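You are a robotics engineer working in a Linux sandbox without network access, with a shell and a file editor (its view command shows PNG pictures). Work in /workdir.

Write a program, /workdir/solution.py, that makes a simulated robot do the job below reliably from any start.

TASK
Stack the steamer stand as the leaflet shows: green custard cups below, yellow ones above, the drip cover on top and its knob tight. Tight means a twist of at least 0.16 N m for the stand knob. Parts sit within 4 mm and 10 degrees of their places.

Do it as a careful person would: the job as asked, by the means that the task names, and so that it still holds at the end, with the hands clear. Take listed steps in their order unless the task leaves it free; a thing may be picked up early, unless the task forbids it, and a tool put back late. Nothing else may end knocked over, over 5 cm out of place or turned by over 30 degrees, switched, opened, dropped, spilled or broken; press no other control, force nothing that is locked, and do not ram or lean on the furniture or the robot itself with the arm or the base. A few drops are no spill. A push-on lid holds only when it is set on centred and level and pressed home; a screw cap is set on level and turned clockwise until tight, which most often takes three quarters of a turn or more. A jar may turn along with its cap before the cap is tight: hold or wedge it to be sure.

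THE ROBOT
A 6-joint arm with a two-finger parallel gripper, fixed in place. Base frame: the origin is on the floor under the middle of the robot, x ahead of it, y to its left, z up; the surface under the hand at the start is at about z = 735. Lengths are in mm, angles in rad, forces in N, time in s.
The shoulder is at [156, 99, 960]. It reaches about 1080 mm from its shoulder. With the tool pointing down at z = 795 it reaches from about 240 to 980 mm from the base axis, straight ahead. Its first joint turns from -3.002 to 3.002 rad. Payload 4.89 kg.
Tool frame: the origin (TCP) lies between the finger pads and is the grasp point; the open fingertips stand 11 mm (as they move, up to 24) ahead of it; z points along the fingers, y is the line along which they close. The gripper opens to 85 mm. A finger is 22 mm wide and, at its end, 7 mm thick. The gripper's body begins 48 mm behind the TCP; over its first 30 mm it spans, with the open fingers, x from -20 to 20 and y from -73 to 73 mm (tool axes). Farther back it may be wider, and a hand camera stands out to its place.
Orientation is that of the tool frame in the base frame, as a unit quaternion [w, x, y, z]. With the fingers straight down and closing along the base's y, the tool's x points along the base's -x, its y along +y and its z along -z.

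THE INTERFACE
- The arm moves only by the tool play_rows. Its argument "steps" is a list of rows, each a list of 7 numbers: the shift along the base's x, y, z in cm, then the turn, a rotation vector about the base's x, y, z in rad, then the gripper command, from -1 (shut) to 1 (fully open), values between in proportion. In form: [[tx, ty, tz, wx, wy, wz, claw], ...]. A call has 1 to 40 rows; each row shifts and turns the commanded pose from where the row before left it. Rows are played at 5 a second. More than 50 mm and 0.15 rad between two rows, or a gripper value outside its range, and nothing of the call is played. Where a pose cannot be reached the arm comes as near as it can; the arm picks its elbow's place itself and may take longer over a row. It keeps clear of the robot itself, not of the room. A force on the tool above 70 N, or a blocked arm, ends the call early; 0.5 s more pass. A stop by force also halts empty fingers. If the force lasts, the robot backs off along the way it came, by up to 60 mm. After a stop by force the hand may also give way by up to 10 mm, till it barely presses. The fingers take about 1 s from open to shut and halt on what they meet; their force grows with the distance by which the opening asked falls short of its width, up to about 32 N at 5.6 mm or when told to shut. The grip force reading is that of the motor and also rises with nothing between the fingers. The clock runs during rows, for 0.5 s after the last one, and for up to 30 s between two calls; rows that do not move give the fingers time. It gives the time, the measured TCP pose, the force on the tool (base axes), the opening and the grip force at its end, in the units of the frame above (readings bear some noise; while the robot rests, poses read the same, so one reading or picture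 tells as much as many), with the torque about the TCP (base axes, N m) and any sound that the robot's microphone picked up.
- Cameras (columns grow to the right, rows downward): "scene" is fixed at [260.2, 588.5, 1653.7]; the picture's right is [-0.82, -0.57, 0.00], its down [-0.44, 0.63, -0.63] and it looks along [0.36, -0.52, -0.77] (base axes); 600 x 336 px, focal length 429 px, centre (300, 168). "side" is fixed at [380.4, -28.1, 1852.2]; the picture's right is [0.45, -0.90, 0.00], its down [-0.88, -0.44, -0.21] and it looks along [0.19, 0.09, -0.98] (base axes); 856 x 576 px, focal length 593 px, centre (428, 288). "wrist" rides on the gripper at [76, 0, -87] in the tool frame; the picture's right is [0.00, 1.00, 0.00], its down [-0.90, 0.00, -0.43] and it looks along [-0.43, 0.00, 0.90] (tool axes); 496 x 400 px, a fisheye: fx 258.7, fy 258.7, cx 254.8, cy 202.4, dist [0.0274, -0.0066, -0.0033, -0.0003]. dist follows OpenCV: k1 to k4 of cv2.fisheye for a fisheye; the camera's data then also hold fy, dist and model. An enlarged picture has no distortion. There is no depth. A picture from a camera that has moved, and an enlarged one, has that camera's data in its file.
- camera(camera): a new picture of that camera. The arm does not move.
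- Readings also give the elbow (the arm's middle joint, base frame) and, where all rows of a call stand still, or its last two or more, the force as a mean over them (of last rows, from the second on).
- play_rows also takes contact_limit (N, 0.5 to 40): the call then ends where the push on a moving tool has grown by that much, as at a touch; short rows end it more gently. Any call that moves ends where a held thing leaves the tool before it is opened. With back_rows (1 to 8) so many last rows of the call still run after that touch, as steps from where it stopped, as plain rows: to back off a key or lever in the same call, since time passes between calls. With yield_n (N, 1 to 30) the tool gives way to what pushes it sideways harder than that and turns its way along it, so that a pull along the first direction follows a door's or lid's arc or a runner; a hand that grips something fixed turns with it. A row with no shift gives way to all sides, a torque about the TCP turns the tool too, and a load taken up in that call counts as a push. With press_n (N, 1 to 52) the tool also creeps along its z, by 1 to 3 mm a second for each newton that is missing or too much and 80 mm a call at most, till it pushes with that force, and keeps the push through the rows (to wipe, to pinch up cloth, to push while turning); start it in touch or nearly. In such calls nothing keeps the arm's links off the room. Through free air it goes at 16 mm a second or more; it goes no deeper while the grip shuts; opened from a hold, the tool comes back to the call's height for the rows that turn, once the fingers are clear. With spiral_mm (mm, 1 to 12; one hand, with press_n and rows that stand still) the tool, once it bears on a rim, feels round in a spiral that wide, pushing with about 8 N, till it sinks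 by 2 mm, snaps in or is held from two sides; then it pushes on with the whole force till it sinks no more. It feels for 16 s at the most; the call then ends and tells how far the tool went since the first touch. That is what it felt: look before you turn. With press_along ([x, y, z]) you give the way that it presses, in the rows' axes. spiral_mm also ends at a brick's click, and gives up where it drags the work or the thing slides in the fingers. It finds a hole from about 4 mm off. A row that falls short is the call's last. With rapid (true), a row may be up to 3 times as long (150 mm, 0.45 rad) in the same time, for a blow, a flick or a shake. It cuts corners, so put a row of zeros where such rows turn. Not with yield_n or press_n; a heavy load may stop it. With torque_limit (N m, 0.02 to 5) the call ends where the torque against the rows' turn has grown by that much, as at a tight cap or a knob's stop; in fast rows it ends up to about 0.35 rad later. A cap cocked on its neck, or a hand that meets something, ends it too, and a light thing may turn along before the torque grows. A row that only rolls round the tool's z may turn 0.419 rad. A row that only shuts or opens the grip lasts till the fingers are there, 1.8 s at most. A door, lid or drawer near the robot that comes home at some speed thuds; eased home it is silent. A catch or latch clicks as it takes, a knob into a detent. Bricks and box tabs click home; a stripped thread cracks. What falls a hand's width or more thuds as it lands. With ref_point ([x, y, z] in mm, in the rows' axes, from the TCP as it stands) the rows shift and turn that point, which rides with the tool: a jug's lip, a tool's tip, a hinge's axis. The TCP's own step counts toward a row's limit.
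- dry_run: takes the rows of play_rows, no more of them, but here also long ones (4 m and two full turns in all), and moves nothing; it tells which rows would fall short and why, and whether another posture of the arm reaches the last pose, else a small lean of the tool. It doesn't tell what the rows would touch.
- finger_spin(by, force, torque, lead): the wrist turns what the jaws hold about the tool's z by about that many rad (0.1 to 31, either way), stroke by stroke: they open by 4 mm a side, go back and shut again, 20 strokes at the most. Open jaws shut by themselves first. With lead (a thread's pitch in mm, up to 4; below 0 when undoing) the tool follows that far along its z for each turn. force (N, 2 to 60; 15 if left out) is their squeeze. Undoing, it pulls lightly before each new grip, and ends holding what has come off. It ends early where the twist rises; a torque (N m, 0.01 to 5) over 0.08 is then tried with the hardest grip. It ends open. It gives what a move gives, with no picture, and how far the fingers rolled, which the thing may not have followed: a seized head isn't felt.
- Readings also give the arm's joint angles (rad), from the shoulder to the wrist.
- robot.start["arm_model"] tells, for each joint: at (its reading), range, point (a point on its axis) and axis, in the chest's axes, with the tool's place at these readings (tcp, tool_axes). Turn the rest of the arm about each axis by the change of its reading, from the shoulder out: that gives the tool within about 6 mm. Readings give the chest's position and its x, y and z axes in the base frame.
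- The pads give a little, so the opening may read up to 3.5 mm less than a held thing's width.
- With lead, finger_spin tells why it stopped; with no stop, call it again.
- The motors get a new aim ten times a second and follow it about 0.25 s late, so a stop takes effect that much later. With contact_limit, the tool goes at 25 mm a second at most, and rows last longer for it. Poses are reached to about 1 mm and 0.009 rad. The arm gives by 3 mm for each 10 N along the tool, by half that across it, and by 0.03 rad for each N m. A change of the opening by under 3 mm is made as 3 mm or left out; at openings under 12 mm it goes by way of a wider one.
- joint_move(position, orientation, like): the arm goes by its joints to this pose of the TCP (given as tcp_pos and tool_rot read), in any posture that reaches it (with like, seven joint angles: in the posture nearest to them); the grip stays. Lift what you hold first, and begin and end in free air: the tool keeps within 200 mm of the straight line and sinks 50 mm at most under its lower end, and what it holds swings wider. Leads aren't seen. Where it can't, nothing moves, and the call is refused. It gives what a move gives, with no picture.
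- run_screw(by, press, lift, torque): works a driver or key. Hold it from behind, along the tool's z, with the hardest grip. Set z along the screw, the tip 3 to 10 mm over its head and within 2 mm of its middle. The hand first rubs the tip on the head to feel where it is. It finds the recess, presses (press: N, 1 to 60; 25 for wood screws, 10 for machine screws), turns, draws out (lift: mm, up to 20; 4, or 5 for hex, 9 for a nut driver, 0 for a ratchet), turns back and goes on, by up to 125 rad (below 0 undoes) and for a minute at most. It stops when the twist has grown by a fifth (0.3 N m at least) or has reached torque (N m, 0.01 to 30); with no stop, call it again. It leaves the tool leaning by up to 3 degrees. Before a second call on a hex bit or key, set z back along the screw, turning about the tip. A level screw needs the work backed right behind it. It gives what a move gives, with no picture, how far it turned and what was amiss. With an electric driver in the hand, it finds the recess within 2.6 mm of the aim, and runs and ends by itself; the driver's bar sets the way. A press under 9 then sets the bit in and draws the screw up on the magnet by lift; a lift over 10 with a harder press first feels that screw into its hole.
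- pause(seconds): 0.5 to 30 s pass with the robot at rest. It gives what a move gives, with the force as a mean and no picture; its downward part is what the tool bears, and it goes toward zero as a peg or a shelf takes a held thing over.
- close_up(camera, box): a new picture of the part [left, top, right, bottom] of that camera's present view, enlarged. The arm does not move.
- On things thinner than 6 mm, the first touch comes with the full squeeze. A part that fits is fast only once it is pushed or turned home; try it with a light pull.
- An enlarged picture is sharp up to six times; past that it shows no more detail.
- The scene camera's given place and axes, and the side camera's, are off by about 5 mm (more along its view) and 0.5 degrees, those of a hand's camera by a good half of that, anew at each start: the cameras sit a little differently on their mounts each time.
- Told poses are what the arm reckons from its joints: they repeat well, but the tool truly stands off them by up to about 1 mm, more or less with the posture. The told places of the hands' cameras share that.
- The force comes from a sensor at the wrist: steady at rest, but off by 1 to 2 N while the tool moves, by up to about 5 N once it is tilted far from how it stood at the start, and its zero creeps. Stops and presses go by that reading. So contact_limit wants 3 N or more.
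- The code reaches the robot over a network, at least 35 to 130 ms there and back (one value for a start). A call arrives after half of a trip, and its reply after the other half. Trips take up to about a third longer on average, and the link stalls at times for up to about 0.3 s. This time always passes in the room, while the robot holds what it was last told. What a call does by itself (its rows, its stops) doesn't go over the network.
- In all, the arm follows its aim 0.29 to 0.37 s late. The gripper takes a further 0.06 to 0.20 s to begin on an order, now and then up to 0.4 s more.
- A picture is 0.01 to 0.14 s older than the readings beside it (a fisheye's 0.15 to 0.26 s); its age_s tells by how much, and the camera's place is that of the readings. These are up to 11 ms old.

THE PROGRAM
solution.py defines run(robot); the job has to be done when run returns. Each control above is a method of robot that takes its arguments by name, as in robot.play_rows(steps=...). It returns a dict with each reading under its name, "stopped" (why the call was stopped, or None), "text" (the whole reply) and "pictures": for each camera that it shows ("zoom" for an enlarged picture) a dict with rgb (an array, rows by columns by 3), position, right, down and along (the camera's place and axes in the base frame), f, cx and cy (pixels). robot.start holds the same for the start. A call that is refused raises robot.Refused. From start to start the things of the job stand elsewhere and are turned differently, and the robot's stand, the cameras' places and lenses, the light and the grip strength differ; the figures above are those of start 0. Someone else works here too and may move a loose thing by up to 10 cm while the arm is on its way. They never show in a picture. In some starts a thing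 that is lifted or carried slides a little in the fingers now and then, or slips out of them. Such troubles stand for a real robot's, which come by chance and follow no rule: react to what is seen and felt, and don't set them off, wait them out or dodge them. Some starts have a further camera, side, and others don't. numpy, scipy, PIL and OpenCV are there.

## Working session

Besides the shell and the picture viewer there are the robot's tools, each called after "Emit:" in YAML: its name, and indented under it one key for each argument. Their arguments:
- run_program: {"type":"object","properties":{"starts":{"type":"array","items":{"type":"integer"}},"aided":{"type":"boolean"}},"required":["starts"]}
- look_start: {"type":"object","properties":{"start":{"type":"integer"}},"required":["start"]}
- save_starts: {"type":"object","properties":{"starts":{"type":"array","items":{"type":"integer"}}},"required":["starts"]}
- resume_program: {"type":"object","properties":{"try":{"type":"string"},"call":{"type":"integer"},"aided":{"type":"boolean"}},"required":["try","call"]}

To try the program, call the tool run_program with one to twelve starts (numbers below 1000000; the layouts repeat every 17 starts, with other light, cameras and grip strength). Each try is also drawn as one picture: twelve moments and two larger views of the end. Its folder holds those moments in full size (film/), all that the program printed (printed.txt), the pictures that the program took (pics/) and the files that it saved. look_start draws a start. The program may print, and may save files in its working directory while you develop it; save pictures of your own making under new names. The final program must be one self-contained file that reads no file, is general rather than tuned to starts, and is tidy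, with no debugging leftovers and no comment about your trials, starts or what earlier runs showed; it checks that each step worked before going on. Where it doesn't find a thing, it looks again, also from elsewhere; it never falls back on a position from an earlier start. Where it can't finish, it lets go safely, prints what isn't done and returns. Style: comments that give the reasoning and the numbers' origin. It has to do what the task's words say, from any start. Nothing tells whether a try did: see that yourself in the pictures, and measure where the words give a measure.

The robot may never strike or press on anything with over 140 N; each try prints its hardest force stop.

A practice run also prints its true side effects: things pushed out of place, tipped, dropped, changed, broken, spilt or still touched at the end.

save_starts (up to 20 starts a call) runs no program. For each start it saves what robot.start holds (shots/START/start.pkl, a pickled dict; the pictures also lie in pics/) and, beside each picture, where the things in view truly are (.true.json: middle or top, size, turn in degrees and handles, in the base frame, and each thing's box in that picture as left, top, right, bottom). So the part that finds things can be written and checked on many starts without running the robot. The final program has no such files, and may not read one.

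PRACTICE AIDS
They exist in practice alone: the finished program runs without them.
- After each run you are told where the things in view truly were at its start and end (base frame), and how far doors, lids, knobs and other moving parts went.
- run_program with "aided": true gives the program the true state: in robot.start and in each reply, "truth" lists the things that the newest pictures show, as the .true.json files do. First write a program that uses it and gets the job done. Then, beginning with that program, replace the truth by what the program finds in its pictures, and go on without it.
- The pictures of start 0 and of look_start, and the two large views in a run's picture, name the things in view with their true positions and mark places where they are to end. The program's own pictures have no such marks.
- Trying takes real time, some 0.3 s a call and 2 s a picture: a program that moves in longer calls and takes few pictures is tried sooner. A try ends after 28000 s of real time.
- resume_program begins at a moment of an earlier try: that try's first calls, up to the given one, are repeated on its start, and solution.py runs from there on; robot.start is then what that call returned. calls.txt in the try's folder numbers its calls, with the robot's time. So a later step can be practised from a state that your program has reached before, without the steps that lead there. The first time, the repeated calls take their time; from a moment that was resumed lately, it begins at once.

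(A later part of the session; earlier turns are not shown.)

```bash
cd /workdir && wc -l src/*.py dev/tail.py && cat src/a_parts.py src/c_arm.py
```

```text
  184 src/a_parts.py
  424 src/b_vision.py
  146 src/c_arm.py
   84 src/d_world.py
  468 src/e_job.py
   69 dev/tail.py
 1375 total
"""Stack the steamer stand in the order of its leaflet and screw the knob tight.

The hand camera does the seeing. Wide pictures tell where the parts lie; in enlarged
ones a part's known outline is fitted to the edges, which gives its pose to a few tenths
of a millimetre. A part is measured on the table just before it is gripped, in the fingers
just before it is set, and on the stand afterwards.

Lengths are in mm and angles in rad. A pose is a 4 x 4 matrix in the base frame; a part's
own frame lies in the middle of its underside, with z up.
"""
from dataclasses import dataclass
from itertools import product

import cv2
import numpy as np
from scipy.ndimage import gaussian_filter1d, map_coordinates
from scipy.optimize import least_squares
from scipy.spatial.transform import Rotation


# ---------------------------------------------------------------------------- the parts
# All sizes of parts were measured in calibrated close-ups.

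@dataclass(frozen=True)
class Kind:
    name: str
    colour: str
    solids: tuple       # convex pieces, each as (radius, height) rings from the bottom up
    width: float = 0.0  # between the pads
    tips: float = 0.0   # height of the fingertips over the underside, when it is gripped

    @property
    def radius(self):
        return max(r for solid in self.solids for r, _ in solid)

    @property
    def height(self):
        return max(z for solid in self.solids for _, z in solid)


def tube(length):
    return (((10.3, 0), (11, 0.7), (11, length - 0.7), (10.3, length)),)


CUP_SOLIDS = (((18, 0), (20, 2), (20, 14)), ((23.5, 14), (24, 14.5), (24, 28.8), (23, 30)))
SHORT = Kind("short spacer", "black", tube(20), 22, 4)
LONG = Kind("long spacer", "red", tube(30), 22, 10)
GREEN = Kind("green cup", "green", CUP_SOLIDS, 48, 16.5)   # tips stay over the shoulder
YELLOW = Kind("yellow cup", "yellow", CUP_SOLIDS, 48, 16.5)
KNOB = Kind("knob", "black", (((10, 0), (10, 14)), ((15.3, 13.7), (15.3, 25.2), (8, 29))), 31, 11)
TIER = Kind("cup tier", "steel", (((80, 0), (80, 3)), ((12, 3), (12, 18))), 24, 5)
COVER = Kind("drip cover", "steel",
             (((80, 0), (80, 2.5), (50, 10), (13, 14)), ((13, 14), (13, 30))), 26, 16)
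FOOT = Kind("foot", "steel", (((71.2, 0), (71.2, 9), (10, 14)),))
POST = Kind("post", "post", (((5.7, 14), (5.7, 134), (3, 150.5)),))
CUPS = (GREEN, YELLOW)
DISCS = (TIER, COVER, FOOT)

POST_HALF = 4.0       # the post is square, and so is a tier's bore, with 0.3 mm of play a side
SHOULDER = 134.0      # here the square ends and the round, threaded stub begins
POST_TOP = 150.5
HOLE_CIRCLE = 50.0    # the cups' holes lie on the diagonals of the square
HOLE_RADIUS = 20.9
CUP_SHOULDER = 14.0

# The leaflet's steps, each with the height of the part's underside over the table: the sum
# of what lies below it. Cups hang by their shoulder; the cover's rim hangs below its hub.
STEPS = ([(SHORT, 14), (TIER, 34)] + [(GREEN, 23)] * 4 + [(LONG, 52), (TIER, 82)]
         + [(YELLOW, 71)] * 4 + [(SHORT, 100), (COVER, 108), (KNOB, 138)])

# The leaflet is an A3 board that leans back on a prop.
LEAFLET_HALF, LEAFLET_HEIGHT, LEAFLET_DEPTH, LEAFLET_LEAN = 212.0, 275.0, 165.0, 0.49


# ---------------------------------------------------------------------------- geometry

def pose_of(position=(0, 0, 0), turn=(0, 0, 0)):
    pose = np.eye(4)
    pose[:3, :3] = Rotation.from_rotvec(turn).as_matrix()
    pose[:3, 3] = position
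    return pose


def upright(xy, z, yaw=0.0):
    return pose_of((xy[0], xy[1], z), (0, 0, yaw))


def hand_pose(xy, z, yaw, lean=0.0):
    """Fingers down, closing across the heading `yaw` and leaning toward it; the camera trails."""
    return upright(xy, z, yaw) @ pose_of(turn=(0, np.pi - lean, 0))


def raised(pose, by):
    return pose_of((0, 0, by)) @ pose


def backed(pose, by):
    return pose @ pose_of((0, 0, -by))


def turn_between(a, b):
    return Rotation.from_matrix(b[:3, :3] @ a[:3, :3].T).as_rotvec()


def apply(pose, points):
    return np.asarray(points, float) @ pose[:3, :3].T + pose[:3, 3]


def inverse(pose):
    return np.linalg.inv(pose)


def wrap(angle, period=2 * np.pi):
    return (angle + period / 2) % period - period / 2


def heading(angle):
    return np.array([np.cos(angle), np.sin(angle)])


def yaw_of(pose):
    """Turn about the vertical, read from the y axis: a hand leans about that axis only."""
    return np.arctan2(-pose[0, 1], pose[1, 1])


def lean_of(hand):
    return np.arctan2(hand[:2, 2] @ heading(yaw_of(hand)), -hand[2, 2])


def tilt_of(part):
    return np.arccos(np.clip(part[2, 2], -1, 1))


def apart(a, b):
    return float(np.hypot(a[0] - b[0], a[1] - b[1]))


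def ring(radius, z, count, centre=(0, 0)):
    """Points of a level circle, anticlockwise."""
    a = np.arange(count) * 2 * np.pi / count
    return np.c_[centre[0] + radius * np.cos(a), centre[1] + radius * np.sin(a), np.full(count, z)]


def solid_points(solid, count=48):
    return np.vstack([ring(r, z, count) for r, z in solid])


def box_points(low, high, pitch):
    """A lattice over the faces of a box."""
    axes = [np.linspace(a, b, 2 + int(abs(b - a) / pitch)) for a, b in zip(low, high)]
    points = np.array(list(product(*axes)))
    return points[((points == low) | (points == high)).any(1)]


# ---------------------------------------------------------------------------- the hand's shape

PALM = 48.0  # the gripper's body begins so far behind the TCP
WIDE = 82.0  # and from here on it is wide enough to meet the post from a cup's hole (by touch)


def tips_ahead(opening):
    """How far the fingertips stand ahead of the TCP; measured by touching the table."""
    return float(np.interp(opening, [22, 32, 48, 60, 85], [24.2, 23.3, 21.3, 18.5, 10.7]))


def finger_boxes(opening):
    """Boxes (low corner, high corner; tool frame) round the pads, fingers, links and palm."""
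    half, tip = opening / 2, tips_ahead(opening)
    left = [((-11.5, half, tip - 38), (11.5, half + 8, tip)),
            ((-8, half + 7, tip - 45), (8, half + 16, tip - 8)),
            ((-19.5, half - 1, tip - 62), (19.5, half + 24, tip - 40)),
            ((-20, 13, -80), (20, min(73, half + 52), tip - 52))]
    right = [((a[0], -b[1], a[2]), (b[0], -a[1], b[2])) for a, b in left]
    return left + right + [((-20, -40, -80), (20, 40, -PALM))]


def hand_points(opening):
    """Points all over the hand. The fixed cameras show what lies behind the palm:
    a round body, the camera, its bracket and a plug."""
    boxes = finger_boxes(opening) + [((58, -18, -112), (98, 18, -70)),
                                     ((35, -15, -150), (80, 15, -100)),
                                     ((-62, -20, -150), (-35, 20, -WIDE))]
    return np.vstack([box_points(low, high, 9) for low, high in boxes]
                     + [ring(45, z, 24) for z in np.arange(-WIDE, -200, -12)])


# ---------------------------------------------------------------------------- the arm

class Trouble(Exception):
    """Something didn't go as planned; the step begins anew, with a fresh look."""


class Arm:
    """Moves the hand, and tells which poses it can reach."""

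    ROW_TURN = 0.14   # a row may turn by 0.15 rad
    TWIST = 2.8       # the last joint ends at 2.96 rad
    BENT = 0.3        # an elbow that is straighter than this follows badly

    def __init__(self, robot):
        self.robot, self.reading, self.claw = robot, robot.start, 1.0
        model = robot.start["arm_model"]
        chest = pose_of(robot.start["chest position"])
        chest[:3, :3] = np.transpose(robot.start["chest axes"])
        real = np.any(model["axis"], axis=1)  # one of the seven joints only fills a gap
        self.points = apply(chest, model["point"])[real]
        self.axes = (np.array(model["axis"]) @ chest[:3, :3].T)[real]
        self.at, self.limits = np.array(model["at"])[real], np.array(model["range"])[real]
        self.home = self.pose
        self.centre = self.points[0, :2]
        self.sidestep = (self.points[5] - self.points[0]) @ self.axes[1]

    @property
    def pose(self):
        w, x, y, z = self.reading["tool_rot"]
        return pose_of(self.reading["tcp_pos"], Rotation.from_quat([x, y, z, w]).as_rotvec())

    @property
    def opening(self):
        return self.reading["opening"]

    def azimuth(self, xy):
        return np.arctan2(xy[1] - self.centre[1], xy[0] - self.centre[0])

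    def bearing(self, xy):
        """The first joint's angle with the hand at xy, which lies beside the arm's plane."""
        return self.azimuth(xy) - np.arcsin(self.sidestep / max(apart(xy, self.centre), 200))

    def to_polar(self, pose):
        """(radius, azimuth, z, twist of the wrist, lean). Straight lines between such
        coordinates keep clear of the robot's body and of the ends of the last joint."""
        xy = pose[:2, 3]
        return np.array([apart(xy, self.centre), self.azimuth(xy), pose[2, 3],
                         wrap(yaw_of(pose) - self.bearing(xy)), lean_of(pose)])

    def from_polar(self, radius, azimuth, z, twist, lean=0.0):
        xy = self.centre + radius * heading(azimuth)
        return hand_pose(xy, z, self.bearing(xy) + twist, lean)

    def forward(self, angles):
        pose, points, axes = np.eye(4), [], []
        for point, axis, angle in zip(self.points, self.axes, angles - self.at):
            points.append(apply(pose, point))
            axes.append(pose[:3, :3] @ axis)
            pose = pose @ pose_of(point, axis * angle) @ pose_of(-point)
        return pose @ self.home, np.array(points), np.array(axes)

    def links(self, pose):
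        """Points along the arm from the elbow on, or None if the pose is out of easy reach."""
        angles = self.at.copy()
        angles[0], angles[5] = self.bearing(pose[:2, 3]), -self.to_polar(pose)[3]
        for _ in range(15):
            reached, points, axes = self.forward(angles)
            miss = np.r_[pose[:3, 3] - reached[:3, 3], 300 * turn_between(reached, pose)]
            if np.linalg.norm(miss) < 1:
                inside = (angles > self.limits[:, 0] + 0.05) & (angles < self.limits[:, 1] - 0.05)
                if not inside.all() or angles[2] < self.BENT or abs(angles[5]) > self.TWIST + 0.08:
                    return None
                wrist = points[5] - axes[5] * ((points[5] - points[4]) @ axes[5])
                chain = [points[2], points[3], points[4], wrist, points[5]]
                return np.vstack([np.linspace(a, b, 9) for a, b in zip(chain, chain[1:])])
            slopes = np.c_[np.cross(axes, reached[:3, 3] - points), 300 * axes].T
            step = np.linalg.solve(slopes.T @ slopes + 10 * np.eye(6), slopes.T @ miss)
            angles += step / max(1, abs(step).max() / 0.5)
        return None

    def play(self, rows, **limits):
        """Play rows of shift (mm) and turn; tells whether they ran to their end."""
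        steps = [[*map(float, np.divide(row, (10, 10, 10, 1, 1, 1))), self.claw] for row in rows]
        for first in range(0, len(steps), 40):
            self.reading = self.robot.play_rows(steps=steps[first:first + 40], **limits)
            if self.reading["stopped"] or "out of reach" in self.reading["text"]:
                return False
        return True

    def rows_to(self, poses, stride):
        """Rows begin at the measured pose, so that no error piles up."""
        rows, last = [], self.pose
        for pose in poses:
            shift, turn = pose[:3, 3] - last[:3, 3], turn_between(last, pose)
            count = int(np.ceil(max(np.linalg.norm(shift) / stride,
                                    np.linalg.norm(turn) / self.ROW_TURN, 1e-9)))
            rows += [np.r_[shift, turn] / count] * count
            last = pose
        return rows

    def move(self, *poses, stride=40.0):
        """Through free air. The last row stands still, as the arm and the camera lag."""
        if not self.play(self.rows_to(poses, stride) + [np.zeros(6)]):
            raise Trouble("a move was stopped: " + str(self.reading["stopped"]))

    def feel(self, pose, limit=5.0, stride=3.0):
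        """Slowly toward a pose, until something pushes back; tells whether it got there."""
        return self.play(self.rows_to([pose], stride), contact_limit=limit)

    def grip(self, width):
        self.claw = float(np.clip(width / 42.5 - 1, -1, 1))
        self.play([np.zeros(6)] * 2)


class Eye:
    """The hand camera."""

    def __init__(self, arm):
        self.arm = arm
        self.lens = arm.robot.start["pictures"]["wrist"]
        self.told = inverse(arm.pose) @ camera_pose(self.lens)
        self.mount = np.eye(4)  # how it truly sits, against its told pose
        self.gains = white_balance(self.lens["rgb"])

    def view(self, picture):
        told = camera_pose(picture)
        return View(picture, told @ self.mount, self.gains, told @ inverse(self.told))

    def wide(self):
        view = self.view(self.arm.robot.camera(camera="wrist")["pictures"]["wrist"])
        view.hide_hand(self.arm.opening)
        return view

    def close_up(self, points, margin):
        """An enlarged picture of these points, with `margin` mm round them."""
        pose = self.arm.pose @ self.told @ self.mount
        pixels = project(self.lens, pose, points)
        scale = self.lens["f"] / np.linalg.norm(points - pose[:3, 3], axis=1).min()
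        size = np.array(self.lens["rgb"].shape[1::-1])
        # A box of 84 pixels is six times enlarged; a smaller one would show no more.
        half = int(np.clip(np.ptp(pixels, axis=0).max() / 2 + margin * scale, 42, size[1] / 2))
        u, v = ((pixels.min(0) + pixels.max(0)) / 2).clip(half, size - half).astype(int).tolist()
        reply = self.arm.robot.close_up(camera="wrist", box=[u - half, v - half, u + half, v + half])
        return self.view(reply["pictures"]["zoom"])
```

```bash
cd /workdir && cat src/e_job.py
```

```text
# ---------------------------------------------------------------------------- the job

SQUEEZE = 8.0   # asking this much under a part's width gives the full grip, about 32 N
SLACK = 14.0    # and this much over it lets the fingers pass beside the part
HOVER = 55.0    # fingertips this high over the table clear every loose part by 25 mm
OVER_POST = POST_TOP + 20


def part_points(kind):
    """Points all over a part, also across a disc's underside."""
    rings = [circle for solid in kind.solids for circle in solid]
    rings += [(r, 0) for r in np.arange(kind.solids[0][0][0], 0, -14)]
    return np.vstack([ring(r, z, 8 + int(r / 2)) for r, z in rings])


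class Job:
    def __init__(self, robot):
        self.robot = robot
        self.arm, self.world = Arm(robot), World()
        self.eye = Eye(self.arm)
        self.held = None   # (kind, pose in the tool frame)
        self.deck = None   # (kind, pose) of the stand's topmost disc, as last measured
        scene = robot.start["pictures"]["scene"]
        along = np.array(scene["along"])
        self.ahead = self.arm.azimuth(
            scene["position"] + along * (self.world.table - scene["position"][2]) / along[2])

    # ------------------------------------------------------------------------ getting about

    def body(self, opening=None):
        """Points of the hand and of what it holds, in the tool frame."""
        points = hand_points(self.arm.opening if opening is None else opening)
        if self.held:
            points = np.vstack([points, apply(self.held[1], part_points(self.held[0]))])
        return points

    def gap(self, pose, body, but=None):
        """Room between the robot and all else at a pose of the hand; below 0 if out of reach."""
        links = self.arm.links(pose)
        if links is None:
            return -1.0
        thickness = 58  # of the forearm and the wrist's housings, from their axes
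        return min(self.world.gaps(apply(pose, body), but).min(),
                   self.world.gaps(links).min() - thickness,
                   links[:, 2].min() - self.world.table - thickness)

    def route(self, goal, widest):
        """A way to the goal that stays within a radius of the robot, or None.

        A load goes low, where it has the shortest fall, and rises only where it has to."""
        arm, body = self.arm, self.body()
        first, last = arm.to_polar(arm.pose), arm.to_polar(goal)
        ends = np.array([first, first, last, last])
        ends[1:3, 0] = ends[1:3, 0].clip(0, widest)
        ends[:, 2] = (min if self.held else max)(first[2], last[2])
        places = [ends[0]]
        for a, b in zip(ends, ends[1:]):
            effort = abs(b - a) * (1, max(a[0], b[0]), 0, 0, 0) / 28 + abs(b - a) * (0, 1, 0, 1, 1) / 0.2
            places += list(np.linspace(a, b, 1 + int(np.ceil(effort.max() - 1e-6)))[1:])
        poses = [arm.from_polar(*place) for place in places]
        top = max([self.world.table + POST_TOP] + [pose[2, 3] + kind.height
                                                   for kind, pose in self.world.on_stand()]) + 20
        rises = np.array([0 if self.gap(pose, body) > 18 else max(0, top - apply(pose, body)[:, 2].min())
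                          for pose in poses])
        steps = abs(np.subtract.outer(*[np.arange(len(poses))] * 2))
        rises = (rises - 30 * (steps - 1).clip(0)).max(1)  # early, and on a ramp
        poses = [raised(pose, rise) for pose, rise in zip(poses, rises)]
        return poses + [goal] if all(self.gap(pose, body) > 3 for pose in poses) else None

    def travel(self, goal):
        for widest in (np.inf, 800, 720, 620):
            poses = self.route(goal, widest)
            if poses:
                return self.arm.move(*poses, stride=32 if self.held else 45)
        raise Trouble("no free way")

    def pose_for(self, xy, z, yaw):
        """The hand's pose, at this yaw, that has the held part upright with its underside at z."""
        tool = inverse(self.held[1])
        return upright(xy, z, yaw - yaw_of(tool)) @ tool

    # ------------------------------------------------------------------------ getting ready

    def survey(self, shift=0.0):
        """Wide pictures from over the leaflet's height, round where the scene camera aims."""
        near = [(500, a, 0.0) for a in (-0.6, 0, 0.6)]
        far = [(700, a, 0.3) for a in (0.72, 0.24, -0.24, -0.72)]
        side = 1 if self.arm.azimuth(self.arm.pose[:2, 3]) < self.ahead else -1
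        for radius, angle, lean in near + far:
            self.travel(self.arm.from_polar(radius + 100 * shift, self.ahead + side * (angle + shift),
                                            self.world.table + 340, 0.2, lean))
            self.world.take_in(self.eye.wide())

    def look_at(self, xy):
        """A wide picture from over a place, or from as near to it as the hand safely gets."""
        arm, world = self.arm, self.world
        for short in (30, 90, 150, 210, 270):
            radius = max(apart(xy, arm.centre) - short, 360)
            pose = arm.from_polar(radius, arm.azimuth(xy), world.table + 205, 0.2, short / 600 - 0.05)
            if self.gap(pose, self.body()) > 25:
                self.travel(pose)
                return world.take_in(self.eye.wide())
        raise Trouble("no place to look from")

    def find(self, kind):
        """A loose part of this kind that has just been seen from close by."""
        world = self.world
        for shift in (None, None, None, 0.0, None, None, 0.3, None, -0.3, None, None):
            known = [part for part in world.loose if part.kind is kind]
            if shift is not None:
                self.survey(shift)
            elif known:
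                post = self.arm.pose[:2, 3]
                part = min(known, key=lambda p: (p.failures, p.slant > 1, apart(p.xy, post)))
                self.look_at(part.xy)
                fresh = [p for p in world.loose if p.kind is kind and p.failures <= part.failures
                         and p.seen is world.newest and apart(p.xy, part.xy) < 40]
                if fresh:
                    return fresh[0]
                part.failures += 1
        raise Trouble(f"no {kind.name} in sight")

    def touch_table(self):
        arm, world = self.arm, self.world
        xy = next(world.free_spots(GREEN, arm))
        arm.grip(22)
        above = hand_pose(xy, world.table + HOVER + tips_ahead(22), arm.azimuth(xy))
        self.travel(above)
        if arm.feel(raised(above, -HOVER - 30), limit=4, stride=2.5):
            raise Trouble("the table isn't where it should be")
        world.table = arm.pose[2, 3] - tips_ahead(arm.opening)
        arm.move(above)
        arm.grip(85)

    def calibrate(self):
        """Measure how the camera sits, on a tier seen with three turns and from two heights."""
        arm, world = self.arm, self.world
        part = self.find(TIER)
        part.failures += 1
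        tier, shots = upright(part.xy, world.table, part.yaw), []
        for height, twist in ((205, -2.1), (205, 0), (205, 2.1), (110, 1.0), (110, 0), (110, -1.0)):
            pose = hand_pose(part.xy, world.table + height, arm.bearing(part.xy) + twist)
            if len(shots) < 4 and self.gap(pose, self.body()) > 20:
                self.travel(pose)
                view = self.eye.close_up(apply(tier, part_points(TIER)), 18)
                view.hide_hand(arm.opening)
                fit = fit_pose(view, TIER, tier, (8, 8, 4, 0.01, 0.01, 0.1), 14)
                if fit.good(0.7):
                    shots.append((view, fit))
        if len(shots) >= 3:
            mount, error = solve_mount(shots, world.table)
            if error < 0.35:  # sound pictures agree to 0.2 mm
                self.eye.mount, part.failures = self.eye.mount @ mount, 0
                return
        raise Trouble("the pictures of the tier don't agree")

    def prepare(self):
        world = self.world
        self.survey()
        world.leaflet = find_leaflet(world.xs, world.ys, world.wood, world.seen, world.table)
        foot = self.find(FOOT)
        world.loose.remove(foot)
        world.stand = upright(foot.xy, world.table)
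        self.touch_table()
        self.calibrate()
        world.stand[2, 3] = world.table
        self.deck = (FOOT, world.stand)
        self.travel(self.over_stand(self.arm.azimuth(foot.xy)))
        self.locate_stand()
        self.read_post()

    # ------------------------------------------------------------------------ the stand

    def over_stand(self, yaw):
        xy, z = self.world.stand[:2, 3], self.world.table + OVER_POST
        return self.pose_for(xy, z, yaw) if self.held else hand_pose(xy, z + 35, yaw)

    def stand_view(self, kind, pose, margin):
        """A close-up of a part on the stand; what rises above it, or is held, is hidden."""
        view = self.eye.close_up(apply(pose, part_points(kind)), margin)
        view.hide_hand(self.arm.opening)
        for other, place in self.world.on_stand():
            if other is POST or kind in DISCS and other not in DISCS and \
                    place[2, 3] + other.height > pose[2, 3] + 10:
                view.hide_part(other, place, 2)
        if self.held:
            view.hide_part(self.held[0], view.tool @ self.held[1], 4)
        return view

    def fit_deck(self, kind, pose):
        tilt = 0.002 if kind is FOOT else 0.04  # the others rock on the post
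        return fit_pose(self.stand_view(kind, pose, 14), kind, pose,
                        (4, 4, 1, tilt, tilt, 0.06 * (kind is TIER)), 8)

    def locate_stand(self):
        """Measure the stand anew, by its topmost disc."""
        world, (kind, old) = self.world, self.deck
        fit = self.fit_deck(kind, old)
        if not fit.good():
            raise Trouble("the stand isn't where it was")
        self.deck = (kind, fit.pose)
        hub = apply(fit.pose, (0, 0, 9))
        play = 1.2 if kind is COVER else 0  # of its round bore on the post
        if apart(hub, world.stand[:2, 3]) > play:
            world.stand = upright(hub, world.table, yaw_of(world.stand))

    def glance_at_stand(self):
        """A held disc hides what lies below it: see from beside the stand that it hasn't moved."""
        arm, xy, body = self.arm, self.world.stand[:2, 3], self.body()
        poses = []
        for twist, side in product(np.arange(-2.4, 2.5, 0.4), (-1, 1)):
            poses.append(self.over_stand(arm.bearing(xy) + twist) @ pose_of((-90, 150 * side, 0)))
        poses.sort(key=lambda pose: apart(pose[:2, 3], arm.pose[:2, 3])
                   + 100 * abs(arm.to_polar(pose)[3] - 0.2))
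        self.travel(next((p for p in poses if self.gap(p, body) > 20), poses[0]))
        fit = self.fit_deck(*self.deck)
        if not fit.good() or apart(fit.pose[:2, 3], self.deck[1][:2, 3]) > 2.5:
            raise Trouble("the stand isn't where it was")

    def read_post(self):
        """The turn of the square post."""
        view = self.eye.close_up(apply(self.world.stand, ring(6, SHOULDER - 8, 8)), 4)
        fit = fit_post(view, self.world.stand)
        if not fit.good(0.6):
            raise Trouble("the post's faces can't be made out")
        self.world.stand = upright(self.world.stand[:2, 3], self.world.table, yaw_of(fit.pose))

    # ------------------------------------------------------------------------ picking up

    def plan_grasp(self, part):
        """The roomiest grasp; the hand leans outward only for a part beyond its plumb reach."""
        arm, world, kind = self.arm, self.world, part.kind
        body, best, choice = self.body(kind.width + SLACK), -np.inf, None
        for lean, twist in product((0, 0.3, 0.45, 0.6), 0.2 + np.arange(-11, 11) * 0.26):
            cost = 2 * abs(twist - 0.2) + (8 + 5 * lean) * (lean > 0)
            if 14 - cost <= best or lean and abs(twist) > 1:
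                continue
            # The middle of the fingertips' edge lies on the part's axis; no corner is too low.
            tips = hand_pose(part.xy, world.table + kind.tips + 11.5 * np.sin(lean),
                             arm.bearing(part.xy) + twist, lean)
            grasp = backed(tips, tips_ahead(kind.width))
            hover = backed(grasp, HOVER / np.cos(lean))
            gap = min(self.gap(grasp, body, part), self.gap(hover, body, part), 14)
            if gap > 2 and gap - cost > best and arm.links(raised(hover, 125)) is not None:
                best, choice = gap - cost, (grasp, hover)
        if choice is None:
            raise Trouble(f"the hand can't get at the {kind.name}")
        return choice

    def measure(self, part):
        """The exact pose of a part on the table."""
        rough = upright(part.xy, self.world.table, part.yaw)
        view = self.eye.close_up(apply(rough, part_points(part.kind)), 14)
        view.hide_hand(self.arm.opening)
        fit = fit_pose(view, part.kind, rough, (6, 6, 0.7, 0, 0, 0.1 * (part.kind is TIER)), 8)
        if not fit.good(0.65):
            raise Trouble(f"the {part.kind.name} isn't as it was seen")
        return fit.pose

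    def pick_up(self, kind):
        arm, world = self.arm, self.world
        part = self.find(kind)
        part.failures += 1
        grasp, hover = self.plan_grasp(part)
        arm.grip(kind.width + SLACK)
        self.travel(hover)
        pose = self.measure(part)
        shift = pose_of([*(pose[:2, 3] - part.xy), 0])
        grasp, hover, part.xy = shift @ grasp, shift @ hover, pose[:2, 3]
        arm.move(backed(grasp, HOVER - 20))
        if not arm.feel(grasp, stride=5):
            arm.move(hover)
            raise Trouble(f"a finger met something beside the {kind.name}")
        arm.grip(kind.width - SQUEEZE)
        if abs(arm.opening - kind.width) > 3.5:  # so much the pads may give
            arm.grip(kind.width + SLACK)
            arm.move(hover)
            raise Trouble(f"the fingers missed the {kind.name}")
        held = inverse(arm.pose) @ upright(part.xy, world.table, yaw_of(pose if kind is TIER else grasp))
        held[1, 3] = 0  # the fingers have centred it
        world.loose.remove(part)
        self.held = (kind, held)
        arm.move(raised(grasp, HOVER), stride=14)
        self.check_hold()

    def check_hold(self):
        """See how the part sits in the fingers; it can slide along the pads and tilt between them."""
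        kind, held = self.held
        if abs(self.arm.opening - kind.width) > 3.5:
            raise Trouble(f"the {kind.name} has slipped")
        view = self.eye.close_up(apply(self.arm.pose @ held, part_points(kind)), 10)
        view.hide_hand(self.arm.opening)
        pads = view.tool @ pose_of((0, 0, tips_ahead(kind.width) - 7))
        fit = fit_pose(view, kind, view.tool @ held, (0.7, 0.3, 5, 0.003, 0.04, 0.02 * (kind is TIER)),
                       9, pads)
        held = held.copy()
        held[2, 3] = (inverse(view.tool) @ fit.pose)[2, 3]
        self.held = (kind, held)

    def let_go(self):
        kind, self.held = self.held[0], None
        self.arm.grip(kind.width + SLACK)

    def set_aside(self):
        """Stand the held part on a free place of the table."""
        arm, world, (kind, _) = self.arm, self.world, self.held
        body = self.body(kind.width + SLACK)
        for xy in world.free_spots(kind, arm):
            for twist in (0.2, 0.7, -0.3, 1.2, -0.8, 1.8, -1.4):
                pose = self.pose_for(xy, world.table, arm.bearing(xy) + twist)
                if min(self.gap(pose, body), self.gap(raised(pose, HOVER), body)) > 6:
                    self.travel(raised(pose, HOVER))
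                    arm.move(raised(pose, 20))
                    arm.feel(raised(pose, -8), limit=4)
                    world.loose.append(Part(kind, xy, yaw_of(pose @ self.held[1])))
                    self.let_go()
                    return arm.move(backed(pose, HOVER))
        raise Trouble("no free place on the table")

    def fetch(self, kind):
        self.pick_up(kind)
        if abs(lean_of(self.arm.pose)) > 0.1:  # bring it nearer, then take it plumb
            self.set_aside()
            self.pick_up(kind)

    # ------------------------------------------------------------------------ setting

    def underside(self):
        return (self.arm.pose @ self.held[1])[2, 3] - self.world.table

    def hover_over_post(self, yaw):
        if self.held[0] in DISCS:
            self.glance_at_stand()
            self.travel(self.over_stand(yaw))
        else:
            self.travel(self.over_stand(yaw))
            self.locate_stand()
        self.check_hold()
        self.arm.move(self.pose_for(self.world.stand[:2, 3], self.world.table + POST_TOP + 4, yaw))

    def thread(self, seat):
        """Put the held part over the post and lower it as far as the palm allows."""
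        arm, world, (kind, held) = self.arm, self.world, self.held
        yaw, grip_yaw = arm.azimuth(world.stand[:2, 3]), yaw_of(inverse(held))
        if kind is TIER:
            yaw += wrap(yaw_of(world.stand) + grip_yaw - yaw, np.pi / 2)
        self.hover_over_post(yaw)
        xy, last = world.stand[:2, 3], 0
        lowest = max(seat - 0.5, POST_TOP + 2.5 - PALM - self.held[1][2, 3])
        # The shoulder's bevel centres the part with a little push. A square bore that is
        # turned by more than its play of 0.07 rad stays there, and other turns are tried.
        for turn in (0, 0, 0.07, -0.07, 0.14, -0.14):
            if turn:
                arm.move(self.pose_for(xy, world.table + SHOULDER + 4, yaw + turn))
            arm.feel(self.pose_for(xy, world.table + lowest, yaw + turn), limit=7)
            if abs(self.underside() - SHOULDER) > 7:
                break
        if self.underside() > SHOULDER - 7:
            arm.move(self.over_stand(yaw + turn))
            raise Trouble(f"the {kind.name} doesn't go over the post")
        for _ in range(3):  # it may rub on the way down
            if self.underside() > lowest + 2:
                arm.feel(self.pose_for(xy, world.table + lowest, yaw + turn), limit=7)
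        self.let_go()
        arm.move(self.over_stand(yaw + turn), stride=20)
        self.confirm(kind, upright(xy, world.table + seat, yaw + turn - grip_yaw))

    def set_cup(self, seat):
        """Hang the held cup in a free hole, with the fingers across and the camera outside."""
        arm, world, (kind, _) = self.arm, self.world, self.held

        def holes():
            return apply(self.deck[1] @ pose_of(turn=(0, 0, np.pi / 4)), ring(HOLE_CIRCLE, 3, 4))

        def twist(hole):
            return wrap(np.arctan2(*(world.stand[:2, 3] - hole[:2])[::-1]) - arm.bearing(hole))

        # Where the wrist runs out, the fingers stand askew, so that hole is filled first;
        # then the one opposite, as a lopsided tier tilts on the post.
        cups = [pose[:2, 3] for other, pose in world.on_stand() if other is kind]
        index = max(range(4), key=lambda i: (min([apart(holes()[i], cup) for cup in cups] + [99]) // 30,
                                             abs(twist(holes()[i]))))
        yaw = arm.bearing(holes()[index]) + np.clip(twist(holes()[index]), -arm.TWIST, arm.TWIST)
        self.travel(self.pose_for(holes()[index], world.table + OVER_POST, yaw))
        self.locate_stand()
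        self.check_hold()
        hole = holes()[index]
        lowest = world.table + POST_TOP + 1.5 - WIDE
        above = self.pose_for(hole, hole[2] + 12, yaw)
        arm.move(self.pose_for(hole, world.table + OVER_POST, yaw), above, stride=25)
        seated = self.pose_for(hole, hole[2] - CUP_SHOULDER, yaw)
        arm.feel(raised(seated, max(0, lowest - seated[2, 3])))
        self.check_hold()
        if world.table + self.underside() > hole[2] - 2:
            arm.move(self.pose_for(hole, world.table + OVER_POST, yaw))
            raise Trouble(f"the {kind.name} doesn't go into its hole")
        self.let_go()
        arm.move(hand_pose(hole, world.table + OVER_POST + 35, yaw), stride=25)
        self.confirm(kind, upright(hole, world.table + seat))

    def confirm(self, kind, pose):
        """See that a part which has been let go sits in its place."""
        world = self.world
        world.stack.append((kind, inverse(world.stand) @ pose))
        if kind in DISCS:
            fit = self.fit_deck(kind, pose)
        else:
            self.locate_stand()
            pose = world.on_stand()[-1][1]
            if kind in CUPS:  # it tilts with its tier
                deck = self.deck[1]
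                pose = deck @ pose_of((*apply(inverse(deck), pose[:3, 3])[:2], 3 - CUP_SHOULDER))
            fit = fit_pose(self.stand_view(kind, pose, 8), kind, pose, (1, 1, 2, 0, 0, 0), 5)
        if not fit.good(0.5) or np.linalg.norm(fit.pose[:3, 3] - pose[:3, 3]) > 3.5:
            world.stack.pop()
            raise Trouble(f"the {kind.name} isn't seen in its place")
        if kind in DISCS:
            self.deck = (kind, fit.pose)
            world.stand = upright(apply(fit.pose, (0, 0, 9)), world.table, yaw_of(world.stand))

    def roll(self, angle, pace=0.41, **limits):
        """Turn the hand about its own axis; angles over 0 are clockwise from above."""
        count = int(np.ceil(abs(angle) / pace))
        return self.arm.play([np.r_[0, 0, 0, self.arm.pose[:3, 2] * angle / count]] * count, **limits)

    def screw_on(self, seat):
        arm, world = self.arm, self.world
        yaw = arm.bearing(world.stand[:2, 3]) + 2.7
        self.hover_over_post(yaw)
        arm.feel(self.pose_for(world.stand[:2, 3], world.table + seat, yaw), limit=4)
        for stroke in range(14):
            if not self.roll(5.3, press_n=8, torque_limit=0.2):
                break
            arm.grip(KNOB.width + SLACK)
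            self.roll(-5.3)
            arm.grip(KNOB.width - SQUEEZE)
        self.robot.pause(seconds=1)
        self.let_go()
        arm.move(raised(arm.pose, 50))
        self.eye.wide()

    def step(self, kind, seat):
        for _ in range(4):
            try:
                self.fetch(kind)
                return (self.set_cup if kind in CUPS else self.screw_on if kind is KNOB
                        else self.thread)(seat)
            except Trouble as trouble:
                print(f"Again: {trouble}.")
                if self.held and abs(self.arm.opening - kind.width) > 3.5:
                    self.let_go()
                    self.arm.grip(85)
                    self.world.take_in(self.eye.wide())
                elif self.held:
                    self.set_aside()
        raise Trouble(f"the {kind.name} couldn't be set")


def run(robot):
    job = Job(robot)
    try:
        job.prepare()
        for kind, seat in STEPS:
            job.step(kind, seat)
    except Trouble as trouble:
        print("Not done:", trouble)
```

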